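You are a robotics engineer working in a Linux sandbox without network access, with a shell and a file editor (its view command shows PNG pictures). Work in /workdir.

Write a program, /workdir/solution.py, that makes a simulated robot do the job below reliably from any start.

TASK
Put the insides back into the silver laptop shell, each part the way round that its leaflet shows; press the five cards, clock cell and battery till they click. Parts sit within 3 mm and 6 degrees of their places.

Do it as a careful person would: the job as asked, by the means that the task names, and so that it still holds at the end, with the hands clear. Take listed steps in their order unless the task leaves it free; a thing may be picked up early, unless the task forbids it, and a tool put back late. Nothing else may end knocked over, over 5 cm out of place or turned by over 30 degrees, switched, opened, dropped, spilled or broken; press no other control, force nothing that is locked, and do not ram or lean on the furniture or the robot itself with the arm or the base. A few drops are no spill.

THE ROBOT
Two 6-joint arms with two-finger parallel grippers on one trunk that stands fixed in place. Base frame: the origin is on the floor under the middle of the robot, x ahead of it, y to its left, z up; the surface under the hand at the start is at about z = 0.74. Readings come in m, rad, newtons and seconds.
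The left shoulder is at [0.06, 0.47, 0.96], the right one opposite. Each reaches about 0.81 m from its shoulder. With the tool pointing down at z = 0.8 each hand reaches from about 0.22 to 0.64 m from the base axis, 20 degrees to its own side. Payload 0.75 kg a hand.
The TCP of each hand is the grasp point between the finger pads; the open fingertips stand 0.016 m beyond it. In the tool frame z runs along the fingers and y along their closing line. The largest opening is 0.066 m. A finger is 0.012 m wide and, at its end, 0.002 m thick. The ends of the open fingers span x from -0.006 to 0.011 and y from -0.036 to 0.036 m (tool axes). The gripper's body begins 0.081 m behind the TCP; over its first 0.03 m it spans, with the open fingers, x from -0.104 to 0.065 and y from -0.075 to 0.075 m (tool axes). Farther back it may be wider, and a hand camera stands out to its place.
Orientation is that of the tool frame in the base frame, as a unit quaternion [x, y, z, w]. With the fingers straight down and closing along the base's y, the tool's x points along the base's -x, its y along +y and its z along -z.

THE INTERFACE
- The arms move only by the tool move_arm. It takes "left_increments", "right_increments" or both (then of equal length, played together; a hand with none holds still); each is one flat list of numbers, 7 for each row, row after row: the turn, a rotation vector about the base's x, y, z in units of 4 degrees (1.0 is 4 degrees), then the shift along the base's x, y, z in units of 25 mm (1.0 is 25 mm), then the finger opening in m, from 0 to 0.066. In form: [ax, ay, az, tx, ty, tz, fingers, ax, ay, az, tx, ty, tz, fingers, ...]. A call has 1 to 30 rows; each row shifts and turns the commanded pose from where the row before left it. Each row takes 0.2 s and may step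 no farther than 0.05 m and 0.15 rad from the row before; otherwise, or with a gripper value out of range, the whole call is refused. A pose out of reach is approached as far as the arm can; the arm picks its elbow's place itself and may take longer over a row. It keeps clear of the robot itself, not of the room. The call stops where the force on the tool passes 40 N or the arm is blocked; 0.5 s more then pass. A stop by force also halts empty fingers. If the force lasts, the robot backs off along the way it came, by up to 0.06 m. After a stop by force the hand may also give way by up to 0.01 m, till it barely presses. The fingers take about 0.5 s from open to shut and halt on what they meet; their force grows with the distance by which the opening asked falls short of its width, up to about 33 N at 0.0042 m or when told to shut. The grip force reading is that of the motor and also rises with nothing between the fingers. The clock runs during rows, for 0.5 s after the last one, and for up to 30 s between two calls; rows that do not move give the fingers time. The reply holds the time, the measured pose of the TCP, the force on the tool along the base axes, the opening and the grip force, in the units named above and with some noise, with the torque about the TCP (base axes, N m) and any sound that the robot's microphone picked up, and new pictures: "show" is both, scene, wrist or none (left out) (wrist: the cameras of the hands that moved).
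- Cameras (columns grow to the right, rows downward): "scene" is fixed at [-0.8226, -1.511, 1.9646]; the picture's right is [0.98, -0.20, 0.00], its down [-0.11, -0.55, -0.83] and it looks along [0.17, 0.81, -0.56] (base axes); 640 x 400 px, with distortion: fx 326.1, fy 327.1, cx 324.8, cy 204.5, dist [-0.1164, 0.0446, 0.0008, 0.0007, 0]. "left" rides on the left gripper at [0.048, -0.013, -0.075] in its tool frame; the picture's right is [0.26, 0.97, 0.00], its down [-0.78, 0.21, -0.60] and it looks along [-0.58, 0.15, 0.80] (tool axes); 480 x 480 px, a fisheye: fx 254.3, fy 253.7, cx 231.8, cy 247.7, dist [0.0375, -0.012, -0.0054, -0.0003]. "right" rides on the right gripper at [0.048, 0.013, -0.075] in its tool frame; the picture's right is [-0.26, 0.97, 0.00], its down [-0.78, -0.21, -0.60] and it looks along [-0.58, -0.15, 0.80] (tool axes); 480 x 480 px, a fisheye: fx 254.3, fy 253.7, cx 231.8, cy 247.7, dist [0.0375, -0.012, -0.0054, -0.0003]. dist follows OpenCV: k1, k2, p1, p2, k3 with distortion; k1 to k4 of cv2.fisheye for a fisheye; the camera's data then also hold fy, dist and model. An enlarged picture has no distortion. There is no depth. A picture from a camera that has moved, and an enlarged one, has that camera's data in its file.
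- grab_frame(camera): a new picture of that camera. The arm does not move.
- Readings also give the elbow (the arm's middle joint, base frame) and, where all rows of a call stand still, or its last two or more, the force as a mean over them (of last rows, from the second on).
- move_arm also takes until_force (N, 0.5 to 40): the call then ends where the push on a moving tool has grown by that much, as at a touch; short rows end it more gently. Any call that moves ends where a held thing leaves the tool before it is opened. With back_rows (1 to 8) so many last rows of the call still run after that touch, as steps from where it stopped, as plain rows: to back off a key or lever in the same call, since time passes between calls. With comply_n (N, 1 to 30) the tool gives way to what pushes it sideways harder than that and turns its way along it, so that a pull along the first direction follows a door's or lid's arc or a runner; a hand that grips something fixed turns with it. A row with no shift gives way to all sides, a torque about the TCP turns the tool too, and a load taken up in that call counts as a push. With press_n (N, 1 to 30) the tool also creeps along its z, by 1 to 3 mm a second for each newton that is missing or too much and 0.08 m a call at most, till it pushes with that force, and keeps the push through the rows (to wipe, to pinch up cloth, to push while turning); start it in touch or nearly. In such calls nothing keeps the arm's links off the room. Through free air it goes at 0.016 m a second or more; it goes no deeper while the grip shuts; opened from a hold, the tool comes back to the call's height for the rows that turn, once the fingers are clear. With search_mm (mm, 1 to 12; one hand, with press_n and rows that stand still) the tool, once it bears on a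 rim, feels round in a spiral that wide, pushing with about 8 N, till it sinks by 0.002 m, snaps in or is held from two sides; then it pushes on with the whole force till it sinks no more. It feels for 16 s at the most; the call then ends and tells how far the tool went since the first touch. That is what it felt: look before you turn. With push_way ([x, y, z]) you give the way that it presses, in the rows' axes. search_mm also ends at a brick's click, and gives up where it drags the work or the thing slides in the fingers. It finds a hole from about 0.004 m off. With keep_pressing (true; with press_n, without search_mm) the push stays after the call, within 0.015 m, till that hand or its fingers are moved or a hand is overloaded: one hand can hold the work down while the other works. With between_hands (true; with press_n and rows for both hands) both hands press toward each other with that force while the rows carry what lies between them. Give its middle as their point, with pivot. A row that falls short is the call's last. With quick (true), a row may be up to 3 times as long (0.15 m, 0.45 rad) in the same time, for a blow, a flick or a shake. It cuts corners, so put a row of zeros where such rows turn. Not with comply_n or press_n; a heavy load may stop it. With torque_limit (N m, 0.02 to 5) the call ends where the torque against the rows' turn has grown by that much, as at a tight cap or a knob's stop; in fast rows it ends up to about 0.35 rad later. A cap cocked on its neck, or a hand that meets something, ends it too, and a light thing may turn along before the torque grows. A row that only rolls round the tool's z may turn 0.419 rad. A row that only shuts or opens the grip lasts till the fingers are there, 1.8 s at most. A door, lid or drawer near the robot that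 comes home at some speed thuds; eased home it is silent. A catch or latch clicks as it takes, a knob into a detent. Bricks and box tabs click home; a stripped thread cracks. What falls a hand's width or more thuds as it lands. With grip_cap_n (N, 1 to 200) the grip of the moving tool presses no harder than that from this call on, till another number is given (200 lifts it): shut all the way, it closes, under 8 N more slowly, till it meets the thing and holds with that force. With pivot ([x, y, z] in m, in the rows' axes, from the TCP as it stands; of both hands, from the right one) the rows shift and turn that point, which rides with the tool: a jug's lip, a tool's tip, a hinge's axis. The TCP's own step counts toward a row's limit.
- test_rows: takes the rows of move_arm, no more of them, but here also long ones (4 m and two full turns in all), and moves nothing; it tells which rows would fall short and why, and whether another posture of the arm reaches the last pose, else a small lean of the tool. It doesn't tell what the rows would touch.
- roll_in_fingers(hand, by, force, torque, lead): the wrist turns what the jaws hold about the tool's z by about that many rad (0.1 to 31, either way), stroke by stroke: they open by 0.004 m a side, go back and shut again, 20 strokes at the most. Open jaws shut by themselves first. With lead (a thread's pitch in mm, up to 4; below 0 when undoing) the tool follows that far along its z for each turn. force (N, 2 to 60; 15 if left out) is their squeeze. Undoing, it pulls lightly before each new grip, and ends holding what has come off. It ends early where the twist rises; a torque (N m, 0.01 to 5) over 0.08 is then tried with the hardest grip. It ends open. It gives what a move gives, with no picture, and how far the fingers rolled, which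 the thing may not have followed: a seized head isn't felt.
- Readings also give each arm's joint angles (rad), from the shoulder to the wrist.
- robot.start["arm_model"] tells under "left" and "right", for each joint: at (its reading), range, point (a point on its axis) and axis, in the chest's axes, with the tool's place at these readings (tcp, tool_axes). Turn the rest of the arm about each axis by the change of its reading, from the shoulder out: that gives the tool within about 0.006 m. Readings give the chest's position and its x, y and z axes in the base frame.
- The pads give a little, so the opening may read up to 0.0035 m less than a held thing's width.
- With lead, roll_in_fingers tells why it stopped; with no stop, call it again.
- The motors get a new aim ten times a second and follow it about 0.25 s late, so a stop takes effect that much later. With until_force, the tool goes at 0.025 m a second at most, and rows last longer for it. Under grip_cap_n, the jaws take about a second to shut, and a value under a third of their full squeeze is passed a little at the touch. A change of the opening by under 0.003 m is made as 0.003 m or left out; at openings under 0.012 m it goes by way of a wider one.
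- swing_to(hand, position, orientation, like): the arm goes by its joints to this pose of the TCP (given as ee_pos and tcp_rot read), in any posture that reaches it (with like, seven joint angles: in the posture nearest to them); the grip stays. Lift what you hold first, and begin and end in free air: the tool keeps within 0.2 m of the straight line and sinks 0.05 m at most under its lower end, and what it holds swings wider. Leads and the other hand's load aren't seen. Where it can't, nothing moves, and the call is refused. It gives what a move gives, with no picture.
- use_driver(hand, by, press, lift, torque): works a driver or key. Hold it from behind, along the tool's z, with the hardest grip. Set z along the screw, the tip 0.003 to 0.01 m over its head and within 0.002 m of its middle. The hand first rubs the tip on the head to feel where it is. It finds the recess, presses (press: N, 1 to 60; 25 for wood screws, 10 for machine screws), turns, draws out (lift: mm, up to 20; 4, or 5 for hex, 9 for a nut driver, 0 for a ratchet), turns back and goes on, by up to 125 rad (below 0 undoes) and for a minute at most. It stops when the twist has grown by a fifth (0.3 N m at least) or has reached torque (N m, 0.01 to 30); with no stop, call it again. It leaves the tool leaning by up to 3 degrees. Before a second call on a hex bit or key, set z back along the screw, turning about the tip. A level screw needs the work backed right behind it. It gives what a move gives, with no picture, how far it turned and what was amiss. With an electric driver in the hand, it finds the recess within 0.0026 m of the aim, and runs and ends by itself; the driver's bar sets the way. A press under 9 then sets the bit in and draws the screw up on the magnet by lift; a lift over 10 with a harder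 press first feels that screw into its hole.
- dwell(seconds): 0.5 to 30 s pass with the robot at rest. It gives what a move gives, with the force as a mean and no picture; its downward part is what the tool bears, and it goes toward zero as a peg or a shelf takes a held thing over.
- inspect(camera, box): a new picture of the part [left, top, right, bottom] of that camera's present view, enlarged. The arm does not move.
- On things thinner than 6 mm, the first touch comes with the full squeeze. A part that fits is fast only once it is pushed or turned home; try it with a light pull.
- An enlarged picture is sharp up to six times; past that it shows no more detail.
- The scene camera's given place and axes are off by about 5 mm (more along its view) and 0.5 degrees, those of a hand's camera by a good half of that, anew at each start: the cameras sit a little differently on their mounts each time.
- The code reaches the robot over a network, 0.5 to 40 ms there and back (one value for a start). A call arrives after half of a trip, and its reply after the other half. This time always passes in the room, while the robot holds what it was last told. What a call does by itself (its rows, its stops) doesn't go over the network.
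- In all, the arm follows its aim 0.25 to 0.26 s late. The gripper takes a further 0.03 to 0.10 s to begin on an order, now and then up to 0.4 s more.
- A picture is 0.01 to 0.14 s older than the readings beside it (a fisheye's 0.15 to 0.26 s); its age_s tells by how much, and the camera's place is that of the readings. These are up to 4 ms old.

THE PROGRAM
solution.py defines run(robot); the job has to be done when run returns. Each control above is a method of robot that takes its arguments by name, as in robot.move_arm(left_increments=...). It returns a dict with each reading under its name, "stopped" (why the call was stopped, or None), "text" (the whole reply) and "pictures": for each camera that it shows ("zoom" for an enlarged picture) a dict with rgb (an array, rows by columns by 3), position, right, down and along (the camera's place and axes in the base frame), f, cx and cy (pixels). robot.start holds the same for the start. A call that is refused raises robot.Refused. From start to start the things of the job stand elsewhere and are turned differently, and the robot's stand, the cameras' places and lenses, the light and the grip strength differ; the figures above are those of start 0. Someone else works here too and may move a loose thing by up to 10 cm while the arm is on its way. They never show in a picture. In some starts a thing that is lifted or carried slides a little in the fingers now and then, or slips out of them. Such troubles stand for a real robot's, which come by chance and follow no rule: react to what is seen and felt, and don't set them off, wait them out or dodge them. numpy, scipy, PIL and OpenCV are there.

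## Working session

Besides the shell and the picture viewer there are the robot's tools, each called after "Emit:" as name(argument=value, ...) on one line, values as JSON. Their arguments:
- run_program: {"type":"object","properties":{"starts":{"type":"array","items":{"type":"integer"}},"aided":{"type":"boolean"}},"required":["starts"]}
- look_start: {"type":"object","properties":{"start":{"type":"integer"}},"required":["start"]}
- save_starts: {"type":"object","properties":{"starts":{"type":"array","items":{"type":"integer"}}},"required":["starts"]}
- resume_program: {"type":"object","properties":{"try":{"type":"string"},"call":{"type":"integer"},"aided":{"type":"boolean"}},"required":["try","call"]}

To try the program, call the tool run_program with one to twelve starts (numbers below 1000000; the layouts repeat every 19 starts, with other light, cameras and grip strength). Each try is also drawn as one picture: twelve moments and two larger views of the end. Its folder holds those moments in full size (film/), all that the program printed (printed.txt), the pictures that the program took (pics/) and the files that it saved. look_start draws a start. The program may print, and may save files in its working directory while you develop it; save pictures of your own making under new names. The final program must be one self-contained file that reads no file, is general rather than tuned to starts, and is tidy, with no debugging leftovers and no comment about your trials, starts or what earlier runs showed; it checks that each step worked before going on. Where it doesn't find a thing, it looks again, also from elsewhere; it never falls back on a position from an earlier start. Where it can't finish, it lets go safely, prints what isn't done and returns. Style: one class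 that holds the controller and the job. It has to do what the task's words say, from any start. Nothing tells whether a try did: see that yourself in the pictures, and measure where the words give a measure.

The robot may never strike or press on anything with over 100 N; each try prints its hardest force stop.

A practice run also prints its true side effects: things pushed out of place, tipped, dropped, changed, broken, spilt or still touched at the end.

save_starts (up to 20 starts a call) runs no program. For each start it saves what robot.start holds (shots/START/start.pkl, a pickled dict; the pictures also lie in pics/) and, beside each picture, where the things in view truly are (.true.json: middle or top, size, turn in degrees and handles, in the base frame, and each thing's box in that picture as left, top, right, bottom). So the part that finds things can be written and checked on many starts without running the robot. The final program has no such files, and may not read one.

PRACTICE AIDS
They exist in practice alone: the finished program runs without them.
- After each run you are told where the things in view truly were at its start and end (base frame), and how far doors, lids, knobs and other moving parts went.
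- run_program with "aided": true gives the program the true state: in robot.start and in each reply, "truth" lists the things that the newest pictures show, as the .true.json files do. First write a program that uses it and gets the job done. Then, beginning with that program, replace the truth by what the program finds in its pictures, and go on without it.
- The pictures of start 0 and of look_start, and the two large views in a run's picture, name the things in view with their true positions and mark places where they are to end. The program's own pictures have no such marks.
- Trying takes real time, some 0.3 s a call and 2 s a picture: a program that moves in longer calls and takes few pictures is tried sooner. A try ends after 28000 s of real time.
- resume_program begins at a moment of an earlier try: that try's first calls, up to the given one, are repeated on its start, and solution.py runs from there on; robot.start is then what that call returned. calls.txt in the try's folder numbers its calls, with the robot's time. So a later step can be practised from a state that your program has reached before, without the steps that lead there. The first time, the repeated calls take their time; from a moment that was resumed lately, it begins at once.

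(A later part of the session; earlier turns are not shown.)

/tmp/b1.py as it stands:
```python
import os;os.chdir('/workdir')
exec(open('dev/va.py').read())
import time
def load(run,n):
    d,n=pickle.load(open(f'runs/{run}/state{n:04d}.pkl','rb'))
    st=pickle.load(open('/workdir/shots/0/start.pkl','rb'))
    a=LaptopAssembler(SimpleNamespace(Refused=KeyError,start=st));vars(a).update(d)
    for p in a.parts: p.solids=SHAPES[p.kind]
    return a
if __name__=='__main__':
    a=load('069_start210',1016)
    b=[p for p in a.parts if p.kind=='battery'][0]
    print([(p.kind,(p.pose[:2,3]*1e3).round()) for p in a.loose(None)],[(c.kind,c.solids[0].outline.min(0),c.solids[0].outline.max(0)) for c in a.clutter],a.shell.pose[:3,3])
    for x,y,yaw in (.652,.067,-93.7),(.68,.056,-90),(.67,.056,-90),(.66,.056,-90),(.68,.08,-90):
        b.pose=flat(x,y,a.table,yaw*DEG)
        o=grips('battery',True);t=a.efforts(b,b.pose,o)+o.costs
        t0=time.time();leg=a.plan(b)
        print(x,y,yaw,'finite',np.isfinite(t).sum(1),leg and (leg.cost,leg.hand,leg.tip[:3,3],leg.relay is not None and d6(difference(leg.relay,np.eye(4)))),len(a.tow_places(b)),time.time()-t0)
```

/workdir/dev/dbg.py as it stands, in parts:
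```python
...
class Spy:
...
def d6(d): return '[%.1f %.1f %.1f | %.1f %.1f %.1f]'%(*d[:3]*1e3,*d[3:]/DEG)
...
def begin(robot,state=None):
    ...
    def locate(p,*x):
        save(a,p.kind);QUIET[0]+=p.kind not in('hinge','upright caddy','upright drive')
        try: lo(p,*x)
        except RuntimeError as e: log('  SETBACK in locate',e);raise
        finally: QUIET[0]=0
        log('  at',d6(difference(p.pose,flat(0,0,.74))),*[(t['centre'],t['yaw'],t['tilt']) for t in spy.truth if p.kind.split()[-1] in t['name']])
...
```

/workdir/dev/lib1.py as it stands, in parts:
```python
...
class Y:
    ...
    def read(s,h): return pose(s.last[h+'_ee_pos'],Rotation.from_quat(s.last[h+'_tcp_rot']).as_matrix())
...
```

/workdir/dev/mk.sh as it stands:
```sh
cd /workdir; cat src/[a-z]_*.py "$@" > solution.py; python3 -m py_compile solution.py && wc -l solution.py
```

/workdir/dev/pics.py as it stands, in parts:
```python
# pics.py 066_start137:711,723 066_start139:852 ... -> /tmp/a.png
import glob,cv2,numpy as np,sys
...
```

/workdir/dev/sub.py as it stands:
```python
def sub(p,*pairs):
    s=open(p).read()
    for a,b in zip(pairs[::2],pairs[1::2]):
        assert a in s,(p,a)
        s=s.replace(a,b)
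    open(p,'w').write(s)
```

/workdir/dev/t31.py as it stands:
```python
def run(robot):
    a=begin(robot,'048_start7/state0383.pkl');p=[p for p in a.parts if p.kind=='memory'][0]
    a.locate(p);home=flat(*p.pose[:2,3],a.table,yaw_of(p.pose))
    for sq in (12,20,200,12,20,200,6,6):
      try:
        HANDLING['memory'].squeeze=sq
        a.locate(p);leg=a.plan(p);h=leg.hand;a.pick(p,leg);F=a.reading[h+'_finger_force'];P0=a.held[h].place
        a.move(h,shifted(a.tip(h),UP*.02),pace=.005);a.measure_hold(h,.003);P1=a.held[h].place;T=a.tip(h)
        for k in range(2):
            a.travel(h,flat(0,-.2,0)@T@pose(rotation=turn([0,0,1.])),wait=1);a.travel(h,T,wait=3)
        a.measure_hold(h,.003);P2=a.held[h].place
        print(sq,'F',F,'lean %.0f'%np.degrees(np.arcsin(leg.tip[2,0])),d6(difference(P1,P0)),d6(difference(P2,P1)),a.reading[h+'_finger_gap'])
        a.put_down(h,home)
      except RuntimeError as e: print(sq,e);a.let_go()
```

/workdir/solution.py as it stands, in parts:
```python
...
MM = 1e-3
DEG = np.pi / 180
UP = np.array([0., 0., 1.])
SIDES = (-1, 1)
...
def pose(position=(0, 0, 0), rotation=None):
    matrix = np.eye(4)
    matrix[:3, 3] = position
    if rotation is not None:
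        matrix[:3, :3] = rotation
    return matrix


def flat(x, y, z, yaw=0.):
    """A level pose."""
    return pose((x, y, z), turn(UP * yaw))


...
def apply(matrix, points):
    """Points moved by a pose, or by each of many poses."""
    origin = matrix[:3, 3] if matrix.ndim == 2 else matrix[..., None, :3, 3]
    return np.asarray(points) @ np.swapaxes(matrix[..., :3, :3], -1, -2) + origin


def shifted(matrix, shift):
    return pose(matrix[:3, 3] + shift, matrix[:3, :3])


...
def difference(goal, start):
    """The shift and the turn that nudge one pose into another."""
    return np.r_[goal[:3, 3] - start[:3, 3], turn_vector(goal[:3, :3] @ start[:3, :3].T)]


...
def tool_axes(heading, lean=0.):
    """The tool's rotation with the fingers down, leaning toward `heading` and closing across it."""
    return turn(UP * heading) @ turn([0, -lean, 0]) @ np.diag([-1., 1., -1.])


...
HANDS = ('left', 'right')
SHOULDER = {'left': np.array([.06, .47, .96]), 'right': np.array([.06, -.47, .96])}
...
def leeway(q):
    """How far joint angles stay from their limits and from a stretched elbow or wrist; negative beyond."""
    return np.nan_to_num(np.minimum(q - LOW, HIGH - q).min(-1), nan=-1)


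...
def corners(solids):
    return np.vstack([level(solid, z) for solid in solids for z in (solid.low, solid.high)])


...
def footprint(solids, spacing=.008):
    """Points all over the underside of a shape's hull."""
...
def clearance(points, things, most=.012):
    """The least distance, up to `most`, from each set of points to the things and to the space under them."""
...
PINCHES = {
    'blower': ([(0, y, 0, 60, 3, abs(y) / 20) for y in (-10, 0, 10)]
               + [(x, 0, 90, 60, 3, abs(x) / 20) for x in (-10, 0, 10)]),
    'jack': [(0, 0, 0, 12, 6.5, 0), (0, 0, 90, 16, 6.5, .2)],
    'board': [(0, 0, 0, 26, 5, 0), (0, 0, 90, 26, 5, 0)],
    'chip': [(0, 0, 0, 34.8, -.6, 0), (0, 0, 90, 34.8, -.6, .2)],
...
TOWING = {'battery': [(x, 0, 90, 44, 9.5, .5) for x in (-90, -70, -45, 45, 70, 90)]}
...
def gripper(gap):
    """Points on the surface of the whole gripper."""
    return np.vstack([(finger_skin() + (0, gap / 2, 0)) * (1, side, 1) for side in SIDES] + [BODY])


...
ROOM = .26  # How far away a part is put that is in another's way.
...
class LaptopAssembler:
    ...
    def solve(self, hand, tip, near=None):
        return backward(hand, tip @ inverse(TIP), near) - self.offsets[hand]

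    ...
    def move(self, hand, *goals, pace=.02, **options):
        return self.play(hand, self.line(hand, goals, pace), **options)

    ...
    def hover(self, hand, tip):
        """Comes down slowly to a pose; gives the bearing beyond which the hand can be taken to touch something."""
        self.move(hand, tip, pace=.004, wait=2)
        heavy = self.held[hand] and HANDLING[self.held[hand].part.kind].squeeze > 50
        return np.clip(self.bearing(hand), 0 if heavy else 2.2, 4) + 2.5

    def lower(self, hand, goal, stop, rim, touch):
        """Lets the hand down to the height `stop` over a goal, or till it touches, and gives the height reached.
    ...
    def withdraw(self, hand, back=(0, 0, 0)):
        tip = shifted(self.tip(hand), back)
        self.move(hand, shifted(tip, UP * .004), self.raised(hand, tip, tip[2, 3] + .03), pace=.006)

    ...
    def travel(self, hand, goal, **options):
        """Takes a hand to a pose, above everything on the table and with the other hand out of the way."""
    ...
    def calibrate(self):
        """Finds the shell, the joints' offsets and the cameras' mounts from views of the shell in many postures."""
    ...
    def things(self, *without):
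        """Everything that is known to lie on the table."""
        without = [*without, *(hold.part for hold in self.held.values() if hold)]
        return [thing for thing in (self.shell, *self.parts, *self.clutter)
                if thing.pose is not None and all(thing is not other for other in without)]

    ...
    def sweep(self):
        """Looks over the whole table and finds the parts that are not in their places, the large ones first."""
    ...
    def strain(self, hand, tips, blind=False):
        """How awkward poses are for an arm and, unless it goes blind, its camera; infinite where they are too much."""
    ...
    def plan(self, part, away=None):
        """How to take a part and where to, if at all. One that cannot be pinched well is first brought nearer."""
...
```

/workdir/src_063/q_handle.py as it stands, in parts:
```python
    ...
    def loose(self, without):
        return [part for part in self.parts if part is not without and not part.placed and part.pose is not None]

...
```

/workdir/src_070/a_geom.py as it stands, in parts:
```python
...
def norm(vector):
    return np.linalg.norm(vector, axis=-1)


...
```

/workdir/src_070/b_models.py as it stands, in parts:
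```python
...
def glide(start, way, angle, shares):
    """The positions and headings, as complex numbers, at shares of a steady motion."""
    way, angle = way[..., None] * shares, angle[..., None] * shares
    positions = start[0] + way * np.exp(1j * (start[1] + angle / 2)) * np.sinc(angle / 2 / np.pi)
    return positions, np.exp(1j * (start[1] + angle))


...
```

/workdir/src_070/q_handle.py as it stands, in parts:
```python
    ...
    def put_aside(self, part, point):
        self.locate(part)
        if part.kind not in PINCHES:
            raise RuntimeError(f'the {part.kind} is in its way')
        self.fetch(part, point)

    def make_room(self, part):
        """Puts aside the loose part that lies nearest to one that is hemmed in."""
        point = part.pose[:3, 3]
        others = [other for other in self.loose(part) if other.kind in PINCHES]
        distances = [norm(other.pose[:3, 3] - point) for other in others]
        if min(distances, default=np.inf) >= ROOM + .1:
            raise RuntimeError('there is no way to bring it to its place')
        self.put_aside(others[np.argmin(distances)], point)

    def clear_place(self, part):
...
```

```bash
cd /workdir && cat > /tmp/chk.py <<'E'
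import re,sys,numpy as np
T={
228:"shell .413 .029 95;board .441 .008 95;blower .394 -.102 95;caddy .491 -.108 95;drive .401 .149 95;reader .497 .128 95;port .49 .2 95;jack .509 .174 95;speaker .307 .142 95;hinge .333 -.14 96;speaker .328 -.102 95;hinge .304 .181 94;pipe .392 -.086 95;chip .387 -.032 96;battery .319 .02 95;memory .477 .061 95",
230:"shell .377 -.009 87;board .402 -.033 87;blower .338 -.136 87;caddy .436 -.156 87;drive .381 .112 87;reader .473 .078 87;jack .492 .121 87;speaker .287 .117 87;hinge .274 -.165 87;speaker .275 -.126 -93;hinge .29 .156 87;pipe .341 -.119 88;chip .343 -.066 87;battery .282 -.004 87;memory .445 .014 87;memory .357 .019 87",
231:"shell .365 .001 -94;board .341 .025 -94;blower .404 .127 -93;caddy .308 .148 -94;drive .359 -.12 -94;reader .267 -.085 -94;port .263 -.157 -94;jack .248 -.128 -94;speaker .468 .117 86;hinge .471 .155 -94;speaker .453 -.127 86;hinge .449 -.166 -94;pipe .404 .11 -94;chip .4 .056 -94;battery .459 -.005 -94;memory .385 -.028 -93",
232:"shell .371 .054 -86;board .345 .074 -86;blower .394 .183 -86;caddy .296 .192 -86;drive .381 -.067 -86;reader .286 -.044 -86;port .29 -.116 -86;jack .273 -.09 -86;speaker .459 .181 -86;hinge .457 .221 -87;speaker .475 -.062 94;hinge .478 -.101 -86;pipe .396 .166 -86;battery .466 .06 -86;memory .396 .028 -87;memory .308 .022 -86",
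233:"shell .422 0 -93;board .398 .023 -92;blower .459 .127 -92;caddy .362 .145 -93;drive .419 -.121 -92;reader .326 -.088 -93;port .323 -.16 -93;jack .308 -.132 -93;speaker .523 .118 -93;hinge .526 .157 -93;speaker .512 -.126 -93;hinge .511 -.164 -92;pipe .459 .11 -93;chip .457 .056 -92;battery .517 -.004 -93;memory .443 -.028 -92",
234:"shell .435 -.053 -90;board .41 -.032 -90;blower .465 .074 -89;caddy .367 .089 -90;drive .438 -.175 -90;reader .344 -.147 -90;port .344 -.218 -90;jack .328 -.191 -90;hinge .53 .108 -89;speaker .532 -.175 91;hinge .533 -.213 -89;pipe .466 .058 -90;battery .53 -.053 -90;memory .37 -.082 -90;memory .458 -.081 -89;radio .393 .01 -90",
235:"shell .392 .042 -91;board .367 .065 -91;blower .427 .169 -91;caddy .329 .186 -91;drive .391 -.079 -92;reader .298 -.048 -91;port .296 -.12 -91;jack .281 -.092 -91;speaker .491 .161 89;speaker .485 -.083 -92;hinge .485 -.121 -91;pipe .427 .152 -91;battery .487 .04 -91;memory .326 .016 -91;memory .414 .014 -92;storage .425 .057 -91",
236:"shell .348 -.013 -89;board .322 .008 -89;blower .376 .115 -88;caddy .279 .127 -89;drive .353 -.135 -88;reader .259 -.108 -89;port .261 -.18 -89;jack .244 -.153 -89;speaker .441 .111 92;hinge .44 .15 -89;speaker .447 -.133 -89;hinge .449 -.172 -89;pipe .377 .098 -89;chip .378 .044 -89;battery .443 -.011 -89;memory .37 -.041 -89",
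237:"shell .423 .041 -90;board .398 .063 -90;blower .455 .169 -90;caddy .357 .184 -90;drive .425 -.08 -90;reader .332 -.051 -90;port .332 -.123 -90;jack .316 -.096 -90;speaker .519 .163 90;hinge .52 .202 -90;speaker .52 -.081 90;hinge .52 -.119 -90;pipe .455 .152 -90;battery .518 .041 -90;memory .357 .014 -90;memory .445 .014 -90",
238:"shell .324 .048 -96;board .301 .072 -96;blower .368 .172 -96;caddy .272 .197 -96;drive .314 -.073 -95;port .216 -.106 -96;speaker .431 .16 -96;hinge .436 .198 -97;speaker .407 -.083 -96;hinge .402 -.122 -97;pipe .366 .155 -96;chip .361 .102 -96;battery .418 .039 -96;memory .343 .018 -96;memory .255 .027 -96;storage .357 .06 -95",
239:"shell .391 .14 -88;board .365 .161 -88;blower .418 .269 -87;caddy .32 .28 -88;drive .397 .019 -88;reader .302 .045 -88;port .305 -.027 -88;speaker .483 .265 -88;hinge .481 .304 -87;speaker .491 .021 -88;hinge .492 -.018 -89;pipe .419 .252 -88;battery .486 .143 -88;memory .414 .113 -88;memory .326 .11 -88;storage .423 .156 -88"}
H={'board':[(-22.5,-25.3)],'caddy':[(-143,-66.2)],'drive':[(120.7,1.9)],'reader':[(92,-92.1)],'port':[(164,-92.1)],'jack':[(136.6,-108.2)],'speaker':[(-122,96),(122,96)],'battery':[(0,94.8)],'hinge':[(-161,96.1),(161,96.1)],'chip':[(-58,32.1)],'memory':[(27.3,22.2),(27.3,-66.1)],'radio':[(-64,-42.1)],'storage':[(-15.8,32.1)],'pipe':[(-111,32)],'blower':[(-128,31)]}
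for k,t in T.items():
    R=[(s.split()[0],*map(float,s.split()[1:])) for s in t.split(';')];_,x,y,w=R[0];best=None
    for dw in np.arange(-.5,.51,.05):
        a=np.radians(w+dw);M=np.array([[np.cos(a),np.sin(a)],[-np.sin(a),np.cos(a)]]);E=[]
        for n,px,py,pw in R[1:]:
            l=M@[px-x,py-y]*1e3;E.append((min(np.linalg.norm(l-h) for h in H[n]),n))
        c=sum(e*e for e,_ in E)
        if not best or c<best[0]: best=c,sorted(E)[::-1][:3]
    print(k,[(n,round(float(e),1)) for e,n in best[1]])
E
python3 /tmp/chk.py; grep -n "'blower', 'shell'" src/b_models.py
cat > dev/ends.py <<'E'
# ends.py 070 228:x,y ... -> /tmp/a.png : the last wide view over the shell of each run
import glob,json,numpy as np,cv2,sys
ims=[]
for arg in sys.argv[2:]:
    s,c=arg.split(':');c=np.array(c.split(','),float);r=f'/workdir/runs/{sys.argv[1]}_start{s}'
    F=sorted(glob.glob(r+'/pics/*zoom*.json'),key=lambda f:int(f.split('/')[-1].split('_')[0]));C=[]
    for i,f in enumerate(F):
        d=json.load(open(f));p=np.array(d['position']);ray=np.array(d['along'])+np.array(d['right'])*(240-d['cx'])/d['f']+np.array(d['down'])*(240-d['cy'])/d['f']
        q=p+ray*(.75-p[2])/ray[2]
        if p[2]>1.0 and d['f']<290: C.append((np.linalg.norm(q[:2]-c),f,d))
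    _,f,d=min(C[-18:],key=lambda t:t[0]);im=cv2.imread(f[:-4]+'png')
    X,Y=np.meshgrid(np.linspace(.14,-.14,350)+c[0],np.linspace(.2,-.2,500)+c[1],indexing='ij');P=np.dstack([X,Y,0*X+.755])-d['position']
    z=P@d['along'];im=cv2.remap(im,np.float32(P@d['right']/z*d['f']+d['cx']),np.float32(P@d['down']/z*d['f']+d['cy']),cv2.INTER_CUBIC)
    cv2.putText(im,s,(5,15),0,.5,(255,0,255));ims.append(im)
while len(ims)%3: ims.append(0*ims[0])
cv2.imwrite('/tmp/a.png',np.vstack([np.hstack(ims[i:i+3]) for i in range(0,len(ims),3)]))
E
python3 dev/ends.py 070 228:.413,.029 229:.459,.091 230:.377,-.009 231:.365,.001 232:.371,.054 233:.422,0 234:.435,-.053 235:.392,.042 236:.348,-.013 237:.423,.041 238:.324,.048 239:.391,.14
```

```text
228 [('pipe', 1.9), ('hinge', 1.4), ('memory', 1.2)]
230 [('blower', 1.8), ('pipe', 1.6), ('memory', 1.2)]
231 [('hinge', 1.5), ('chip', 1.1), ('speaker', 0.8)]
232 [('memory', 1.3), ('jack', 1.2), ('memory', 1.1)]
233 [('hinge', 1.0), ('hinge', 1.0), ('caddy', 0.8)]
234 [('memory', 1.4), ('board', 1.4), ('drive', 1.3)]
235 [('blower', 1.0), ('speaker', 0.8), ('memory', 0.8)]
236 [('chip', 1.9), ('memory', 1.6), ('caddy', 1.5)]
237 [('blower', 1.2), ('hinge', 1.2), ('hinge', 1.0)]
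238 [('hinge', 1.5), ('pipe', 1.0), ('board', 0.9)]
239 [('storage', 1.0), ('caddy', 0.7), ('hinge', 0.6)]
227:    ('blower', 'shell', -128, 31.8, 4, 0),
```

View /tmp/a.png

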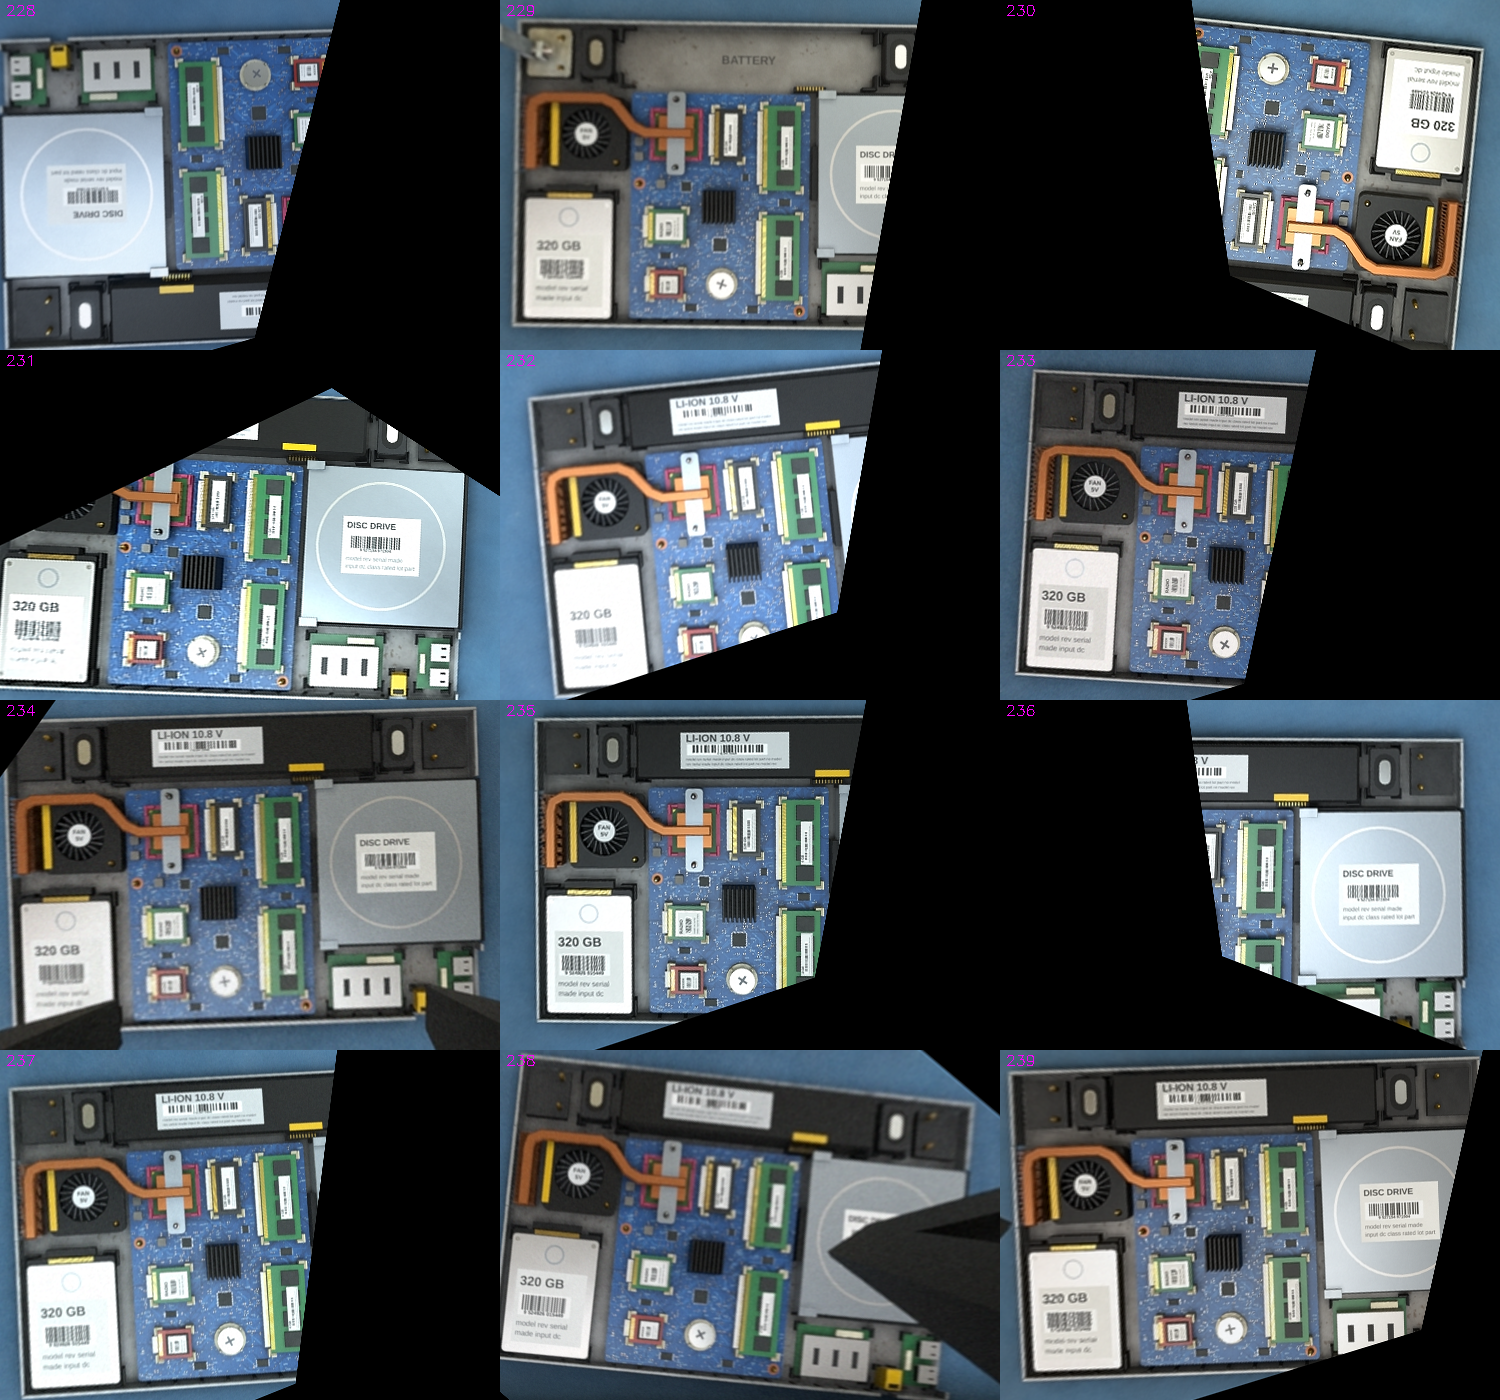

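```bash
cd /workdir && cp solution.py solution_070.py.bak && mv solution_070.py.bak dev/ && python3 - <<'E'
exec(open('dev/sub.py').read())
sub('src/q_handle.py',
'''    def make_room(self, part):
        """Puts aside the loose part that lies nearest to one that is hemmed in."""
        point = part.pose[:3, 3]
        others = [other for other in self.loose(part) if other.kind in PINCHES]
        distances = [norm(other.pose[:3, 3] - point) for other in others]
        if min(distances, default=np.inf) >= ROOM + .1:
            raise RuntimeError('there is no way to bring it to its place')
        self.put_aside(others[np.argmin(distances)], point)
''',
'''    def drag(self, part):
        """Draws a long part that is too far out to be pinched along its length, with the shut fingers on its end."""
        (half, _, top), options = corners(part.solids).max(0), []
        for hand, end, lean, way in product(HANDS, SIDES, np.radians([24, 32, 40, 48]), (.03, .05, .07)):
            point, step = apply(part.pose, (end * (half - .015), 0, top)), end * way * part.pose[:3, 0]
            axes = tool_axes(np.arctan2(*(point - SHOULDER[hand])[1::-1]), lean)
            tip = pose(point + UP * np.sin(lean) * 5 * MM, axes)
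            points = np.vstack([apply(part.pose, footprint(part.solids)) + UP * 2 * MM, apply(tip, gripper(0))])
            if step @ (SHOULDER[hand] - point) > 0 and clearance(points + step, self.things(part)) > 0:
                options.append((self.strain(hand, tip, True) - 30 * way, hand, tip, step))
        cost, hand, tip, step = min(options, key=lambda option: option[0], default=[np.inf] * 4)
        if not np.isfinite(cost):
            raise RuntimeError('it is out of reach')
        self.travel(hand, shifted(tip, UP * .02), opening=0, grip_cap_n=10)
        self.lower(hand, tip, -.004, 0, self.hover(hand, shifted(tip, UP * .004)))
        tip = self.tip(hand)
        self.move(hand, tip, tip, shifted(tip, step), pace=.004, push=-7 * UP, free=False)
        self.withdraw(hand)
        part.pose = shifted(part.pose, step)

    def make_room(self, part):
        """Puts aside the loose part that lies nearest to one that cannot be taken or, with none near, drags that."""
        point = part.pose[:3, 3]
        others = [other for other in self.loose(part) if other.kind in PINCHES]
        distances = [norm(other.pose[:3, 3] - point) for other in others]
        if min(distances, default=np.inf) < ROOM + .1:
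            self.put_aside(others[np.argmin(distances)], point)
        elif part.kind in TOWING:
            self.drag(part)
        else:
            raise RuntimeError('there is no way to bring it to its place')
''')
E
cat > dev/drag1.py <<'E'
def run(robot):
    a=begin(robot)
    try:
        a.calibrate();a.sweep();b=[p for p in a.parts if p.kind=='battery'][0]
        for i in range(2):
            a.locate(b);p=b.pose.copy();n=NC[0]
            try: a.drag(b)
            except RuntimeError as e: print('no drag',e);break
            w=b.pose.copy();a.locate(b)
            print(n,'from',d6(difference(p,flat(0,0,.74))),'wanted',d6(difference(w,p)),'got',d6(difference(b.pose,p)))
    except KeyboardInterrupt: pass
E
bash dev/mk.sh && python3 dev/lint.py solution.py
cat > /tmp/b3.py <<'E'
exec(open('/tmp/b1.py').read().replace("__name__=='__main__'","False"))
a=load('069_start210',1016)
b=[p for p in a.parts if p.kind=='battery'][0]
a.travel=lambda h,t,**k:print('  travel',h,t[:3,3].round(3),'lean %.0f'%np.degrees(np.arcsin(t[2,0])),'sp %.2f'%leeway(a.solve(h,t)))
a.lower=a.hover=a.move=a.withdraw=lambda *x,**k:0
for x,y,yaw in (.68,.056,-90),(.69,.0,-90),(.695,-.02,-92),(.71,.0,90),(.69,0.02,-100):
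    b.pose=flat(x,y,a.table,yaw*DEG)
    for i in range(3):
        leg=a.plan(b);print(b.pose[:2,3]*1e3,leg and (round(leg.cost,1),leg.hand))
        if leg and i: break
        try: a.drag(b)
        except RuntimeError as e: print(e);break
E
timeout 200 python3 /tmp/b3.py; bash dev/mk.sh dev/dbg.py dev/drag1.py
```

```text
2711 solution.py
unused globals ['run']
unknown self. set() unused {'run'}
long []
[680.  56.] (np.float64(29.1), 'left')
  travel left [0.68 0.14 0.78] lean -32 sp 0.10
[680. 126.] (np.float64(16.9), 'left')
[690.   0.] None
  travel left [0.69 0.09 0.78] lean -48 sp 0.09
[690.  70.] None
  travel left [0.69 0.16 0.78] lean -40 sp 0.19
[690. 140.] (np.float64(17.1), 'left')
[695. -20.] None
  travel right [ 0.69 -0.11  0.78] lean -48 sp 0.13
[692.56 -89.96] None
  travel right [ 0.69 -0.18  0.78] lean -32 sp 0.13
[ 690.11 -159.91] None
  travel right [ 0.69 -0.25  0.78] lean -24 sp 0.16
[710.   0.] None
it is out of reach
[690.  20.] None
  travel right [ 0.68 -0.07  0.78] lean -48 sp 0.09
[677.84 -48.94] None
  travel right [ 0.66 -0.14  0.78] lean -32 sp 0.16
[ 665.69 -117.87] (np.float64(19.7), 'right')
2810 solution.py
```

Emit:
run_program(starts=[237,233,232])

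```text
start 237: the program ran to its end; ended at 266 s after 112 calls; force stops 0; side effects: none; picture: runs/071_start237/film.png
truly, at the start (base frame, m): silver laptop shell middle [0.421, 0.04, 0.749], turned -89.0 degrees; blue main board middle [0.353, 0.369, 0.748], turned -95.0 degrees; black blower middle [0.329, 0.545, 0.745], turned -86.0 degrees; disk caddy middle [0.444, 0.527, 0.745], turned 101.0 degrees; slim disc drive middle [0.316, -0.251, 0.747], turned 165.0 degrees; card reader middle [0.396, -0.404, 0.744], turned -58.0 degrees; small port board middle [0.292, -0.381, 0.744], turned -64.0 degrees; yellow charging jack middle [0.268, -0.084, 0.747], turned -32.0 degrees; small speaker middle [0.712, 0.35, 0.746], turned 12.0 degrees; left lid hinge middle [0.695, 0.496, 0.766], turned 149.0 degrees; small speaker middle [0.605, -0.086, 0.746], turned -115.0 degrees; right lid hinge middle [0.694, 0.422, 0.766], turned 77.0 degrees; copper heat pipe middle [0.586, 0.324, 0.751], turned -59.0 degrees; dual core chip middle [0.657, -0.421, 0.755], turned -6.0 degrees; long battery block middle [0.628, 0.073, 0.749], turned -88.0 degrees; memory card middle [0.677, -0.226, 0.754], turned -96.0 degrees
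truly, at the end (base frame, m): silver laptop shell middle [0.421, 0.04, 0.749], turned -89.0 degrees; blue main board middle [0.353, 0.369, 0.748], turned -95.0 degrees; black blower middle [0.329, 0.545, 0.745], turned -86.0 degrees; disk caddy middle [0.444, 0.527, 0.745], turned 101.0 degrees; slim disc drive middle [0.316, -0.251, 0.747], turned 165.0 degrees; card reader middle [0.396, -0.404, 0.744], turned -58.0 degrees; yellow charging jack middle [0.268, -0.084, 0.747], turned -32.0 degrees; small speaker middle [0.712, 0.35, 0.746], turned 12.0 degrees; left lid hinge middle [0.695, 0.496, 0.766], turned 149.0 degrees; small speaker middle [0.605, -0.086, 0.746], turned -115.0 degrees; right lid hinge middle [0.694, 0.422, 0.766], turned 77.0 degrees; copper heat pipe middle [0.586, 0.324, 0.751], turned -59.0 degrees; dual core chip middle [0.657, -0.421, 0.755], turned -6.0 degrees; long battery block middle [0.627, 0.077, 0.749], turned -88.0 degrees; memory card middle [0.677, -0.226, 0.754], turned -96.0 degrees; memory card middle [0.67, -0.291, 0.754], turned 84.0 degrees
84 from [635.2 70.9 -0.2 | -1.0 -0.0 -89.1] wanted [-1.1 70.0 -0.8 | 0.0 0.0 0.0] got [1.4 -3.4 -4.0 | -1.1 -0.8 0.1]
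100 from [637.0 67.5 -4.1 | -1.6 -1.9 -89.0] wanted [-1.2 69.9 -2.7 | 0.0 0.0 0.0] got [-1.4 2.5 0.6 | 0.7 -0.3 0.4]

start 233: the program ran to its end; ended at 303 s after 129 calls; force stops 0; side effects: none; picture: runs/071_start233/film.png
truly, at the start (base frame, m): silver laptop shell middle [0.421, -0.001, 0.749], turned -92.0 degrees; blue main board middle [0.39, 0.292, 0.748], turned -84.0 degrees; black blower middle [0.3, 0.489, 0.745], turned -53.0 degrees; disk caddy middle [0.425, 0.437, 0.745], turned -86.0 degrees; slim disc drive middle [0.322, -0.332, 0.747], turned 70.0 degrees; card reader middle [0.339, -0.49, 0.744], turned 92.0 degrees; small port board middle [0.251, -0.189, 0.744], turned -172.0 degrees; small speaker middle [0.696, 0.371, 0.746], turned 19.0 degrees; left lid hinge middle [0.643, 0.273, 0.766], turned -96.0 degrees; small speaker middle [0.635, -0.166, 0.746], turned -45.0 degrees; right lid hinge middle [0.616, 0.174, 0.766], turned 48.0 degrees; copper heat pipe middle [0.589, 0.433, 0.743], turned 124.0 degrees; dual core chip middle [0.564, -0.45, 0.755], turned 3.0 degrees; long battery block middle [0.597, -0.02, 0.749], turned -86.0 degrees; memory card middle [0.552, -0.255, 0.754], turned -87.0 degrees; memory card middle [0.556, -0.32, 0.754], turned 93.0 degrees
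truly, at the end (base frame, m): silver laptop shell middle [0.421, -0.001, 0.749], turned -92.0 degrees; blue main board middle [0.39, 0.292, 0.748], turned -84.0 degrees; black blower middle [0.3, 0.489, 0.745], turned -53.0 degrees; disk caddy middle [0.425, 0.437, 0.745], turned -86.0 degrees; slim disc drive middle [0.322, -0.332, 0.747], turned 70.0 degrees; card reader middle [0.339, -0.49, 0.744], turned 92.0 degrees; small port board middle [0.251, -0.189, 0.744], turned -172.0 degrees; small speaker middle [0.696, 0.371, 0.746], turned 19.0 degrees; left lid hinge middle [0.643, 0.273, 0.766], turned -96.0 degrees; small speaker middle [0.635, -0.166, 0.746], turned -45.0 degrees; right lid hinge middle [0.616, 0.174, 0.766], turned 48.0 degrees; copper heat pipe middle [0.589, 0.433, 0.743], turned 124.0 degrees; dual core chip middle [0.564, -0.45, 0.755], turned 3.0 degrees; long battery block middle [0.595, -0.017, 0.749], turned -85.0 degrees; memory card middle [0.552, -0.255, 0.754], turned -87.0 degrees; memory card middle [0.556, -0.32, 0.754], turned 93.0 degrees
82 from [596.4 -21.8 -0.5 | -0.7 0.4 -86.2] wanted [-4.7 69.8 -0.1 | 0.0 0.0 0.0] got [-0.6 2.0 -0.3 | 0.2 -0.4 0.5]
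107 from [595.9 -19.4 -1.4 | -0.2 0.4 -85.6] wanted [-5.4 69.8 0.2 | 0.0 0.0 0.0] got [-1.0 1.9 -0.4 | 0.1 0.1 0.5]

start 232: the program ran to its end; ended at 276 s after 125 calls; force stops 0; side effects: none; picture: runs/071_start232/film.png
truly, at the start (base frame, m): silver laptop shell middle [0.372, 0.053, 0.749], turned -86.0 degrees; blue main board middle [0.327, 0.34, 0.748], turned -88.0 degrees; black blower middle [0.228, 0.514, 0.745], turned 88.0 degrees; disk caddy middle [0.333, 0.489, 0.745], turned -39.0 degrees; slim disc drive middle [0.292, -0.242, 0.747], turned 158.0 degrees; card reader middle [0.296, -0.39, 0.744], turned -55.0 degrees; small port board middle [0.214, -0.365, 0.744], turned 109.0 degrees; yellow charging jack middle [0.497, -0.45, 0.747], turned -163.0 degrees; small speaker middle [0.587, 0.279, 0.746], turned -63.0 degrees; left lid hinge middle [0.502, 0.562, 0.766], turned -170.0 degrees; small speaker middle [0.664, -0.336, 0.746], turned -178.0 degrees; right lid hinge middle [0.577, 0.181, 0.766], turned 161.0 degrees; copper heat pipe middle [0.631, 0.397, 0.746], turned 12.0 degrees; dual core chip middle [0.547, -0.38, 0.755], turned 1.0 degrees; long battery block middle [0.579, 0.021, 0.749], turned 104.0 degrees; memory card middle [0.542, -0.184, 0.754], turned -89.0 degrees
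truly, at the end (base frame, m): silver laptop shell middle [0.372, 0.053, 0.749], turned -86.0 degrees; blue main board middle [0.327, 0.34, 0.748], turned -88.0 degrees; black blower middle [0.228, 0.514, 0.745], turned 88.0 degrees; disk caddy middle [0.333, 0.489, 0.745], turned -39.0 degrees; slim disc drive middle [0.292, -0.242, 0.747], turned 158.0 degrees; card reader middle [0.296, -0.39, 0.744], turned -55.0 degrees; yellow charging jack middle [0.497, -0.45, 0.747], turned -163.0 degrees; small speaker middle [0.587, 0.279, 0.746], turned -63.0 degrees; left lid hinge middle [0.502, 0.562, 0.766], turned -170.0 degrees; small speaker middle [0.664, -0.336, 0.746], turned -178.0 degrees; right lid hinge middle [0.577, 0.181, 0.766], turned 161.0 degrees; copper heat pipe middle [0.631, 0.397, 0.746], turned 12.0 degrees; dual core chip middle [0.547, -0.38, 0.755], turned 1.0 degrees; long battery block middle [0.577, 0.024, 0.749], turned 105.0 degrees; memory card middle [0.542, -0.184, 0.754], turned -89.0 degrees; memory card middle [0.544, -0.249, 0.754], turned 91.0 degrees
83 from [578.2 24.2 0.4 | 0.6 -0.7 104.2] wanted [-17.2 67.8 0.9 | 0.0 0.0 0.0] got [-1.3 1.1 -0.0 | -0.1 0.0 0.3]
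109 from [577.3 25.4 0.4 | 0.6 -0.8 104.5] wanted [-17.6 67.7 1.0 | 0.0 0.0 0.0] got [-1.5 1.7 -0.2 | -0.1 0.0 0.3]
```

```bash
cd /workdir && cp dev/solution_070.py.bak solution.py && md5sum solution.py runs/070_start230/solution.py && grep -v 'fit ' runs/071_start233/log.txt | tail -20 | cut -c1-200; cat /tmp/tp.py; timeout 100 python3 /tmp/tp.py 071_start233 left 82 105 2>&1 | tail -30
```

```text
e2805849d601332f99fffe7d09a97be1  solution.py
e2805849d601332f99fffe7d09a97be1  runs/070_start230/solution.py
80  > spots speaker
80  > spots speaker
80  > spots radio
80  > spots modem
80  > spots cell
80  > spots jack
80 STATE battery t=171 cpu=39
82   at [596.4 -21.8 -0.5 | -0.7 0.4 -86.2]
96    lower h 1.6 miss [-0.3  0.3 -1.6 -1.5] bear 6.5/6.5
98 STATE battery t=238 cpu=40
100    examine battery False q0.53 [589.7 44.1 1.3 | -0.1 0.6 94.3] []
102  > spots battery
105   at [595.8 -19.8 -0.8 | -0.2 0.3 -85.7]
105 STATE battery t=256 cpu=40
107   at [595.9 -19.4 -1.4 | -0.2 0.4 -85.6]
120    lower h 2.2 miss [-0.2  0.8 -2.2  2.2] bear 5.5/5.2
122 STATE battery t=285 cpu=41
124    examine battery False q0.53 [588.2 46.5 2.3 | -0.0 0.3 94.6] []
126  > spots battery
129   at [594.9 -17.6 -1.8 | -0.2 0.6 -85.1]
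import pickle,numpy as np,sys
np.set_printoptions(precision=3,suppress=True,linewidth=200)
from scipy.spatial.transform import Rotation as R
run,h,a,b=sys.argv[1:5]
f=open('runs/%s/tape.pkl'%run,'rb');s=pickle.load(f);n=0
while n<int(b):
    k,kw,o=pickle.load(f);n+=1
    if int(a)<=n and k=='move_arm':
        r=R.from_quat(o[h+'_tcp_rot']).as_matrix()
        print(n,len(kw.get(h+'_increments',[]))//7,np.array(o[h+'_ee_pos']),'z',r[:,2],'x',r[:,0],'F',o[h+'_ft_force'],'gap',o[h+'_finger_gap'],bool(o['stopped']))
83 0 [0.594 0.569 1.006] z [ 0.122 -0.098 -0.988] x [ 0.816 -0.556  0.156] F [-2.9, -1.1, -0.6] gap 0.066 False
84 30 [0.59  0.198 0.884] z [ 0.283 -0.173 -0.943] x [-0.95  -0.184 -0.251] F [-11.4, 6.1, -0.3] gap 0.0008 False
85 15 [0.591 0.071 0.799] z [ 0.321 -0.262 -0.91 ] x [-0.729  0.545 -0.413] F [2.3, -1.5, 2.6] gap 0.0008 False
86 7 [0.589 0.073 0.777] z [ 0.309 -0.249 -0.918] x [-0.733  0.553 -0.397] F [-14.8, 11.3, 5.3] gap 0.0006 False
87 3 [0.591 0.071 0.778] z [ 0.319 -0.262 -0.911] x [-0.735  0.538 -0.412] F [3.9, -2.4, 2.7] gap 0.0008 False
88 3 [0.591 0.071 0.777] z [ 0.319 -0.262 -0.911] x [-0.735  0.538 -0.412] F [10.6, -7.6, 4.5] gap 0.0008 False
89 3 [0.591 0.071 0.777] z [ 0.324 -0.265 -0.908] x [-0.733  0.537 -0.418] F [13.9, -9.7, 1.6] gap 0.0008 False
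90 3 [0.59  0.071 0.777] z [ 0.323 -0.263 -0.909] x [-0.734  0.538 -0.416] F [-1.9, 2.1, 3.6] gap 0.0006 False
91 3 [0.589 0.072 0.777] z [ 0.32  -0.26  -0.911] x [-0.734  0.54  -0.412] F [-2.3, 2.4, 4.3] gap 0.0006 False
92 3 [0.589 0.072 0.777] z [ 0.315 -0.257 -0.914] x [-0.736  0.541 -0.406] F [-9.7, 8.3, 4.3] gap 0.0006 False
93 3 [0.59  0.071 0.777] z [ 0.32  -0.26  -0.911] x [-0.734  0.54  -0.412] F [-0.4, 0.1, 2.4] gap 0.0008 False
94 3 [0.59  0.071 0.777] z [ 0.322 -0.26  -0.91 ] x [-0.734  0.538 -0.414] F [-2.1, 2.0, 5.6] gap 0.0008 False
95 3 [0.59  0.071 0.777] z [ 0.321 -0.261 -0.91 ] x [-0.733  0.54  -0.413] F [-6.2, 4.7, 7.5] gap 0.0008 False
96 3 [0.59  0.071 0.777] z [ 0.323 -0.261 -0.91 ] x [-0.732  0.54  -0.415] F [-7.8, 5.8, 7.3] gap 0.0008 False
97 20 [0.578 0.144 0.762] z [ 0.293 -0.24  -0.925] x [-0.749  0.543 -0.378] F [12.7, -9.0, -6.2] gap 0.0 False
98 6 [0.578 0.145 0.792] z [ 0.289 -0.236 -0.928] x [-0.754  0.541 -0.372] F [0.2, 1.1, -5.8] gap 0.0 False
99 28 [0.568 0.107 0.88 ] z [ 0.065 -0.34  -0.938] x [ 0.19  -0.919  0.347] F [-16.7, 9.2, -0.7] gap 0.0659 False
101 7 [0.556 0.182 0.985] z [ 0.066 -0.351 -0.934] x [ 0.201 -0.912  0.357] F [15.5, -7.9, 2.4] gap 0.0659 False
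103 19 [0.301 0.466 0.945] z [ 0.006 -0.016 -1.   ] x [-1.    -0.012 -0.006] F [6.4, -1.0, 1.2] gap 0.0659 False
104 0 [0.3   0.466 0.945] z [ 0.004 -0.014 -1.   ] x [-1.    -0.01  -0.004] F [5.5, -2.3, 1.6] gap 0.0659 False
```

```bash
cd /workdir && cp src_070/*.py src/ && bash dev/mk.sh && md5sum solution.py runs/070_start230/solution.py && python3 dev/lint.py solution.py
```

```text
2688 solution.py
e2805849d601332f99fffe7d09a97be1  solution.py
e2805849d601332f99fffe7d09a97be1  runs/070_start230/solution.py
unused globals ['run']
unknown self. set() unused {'run'}
long []
```

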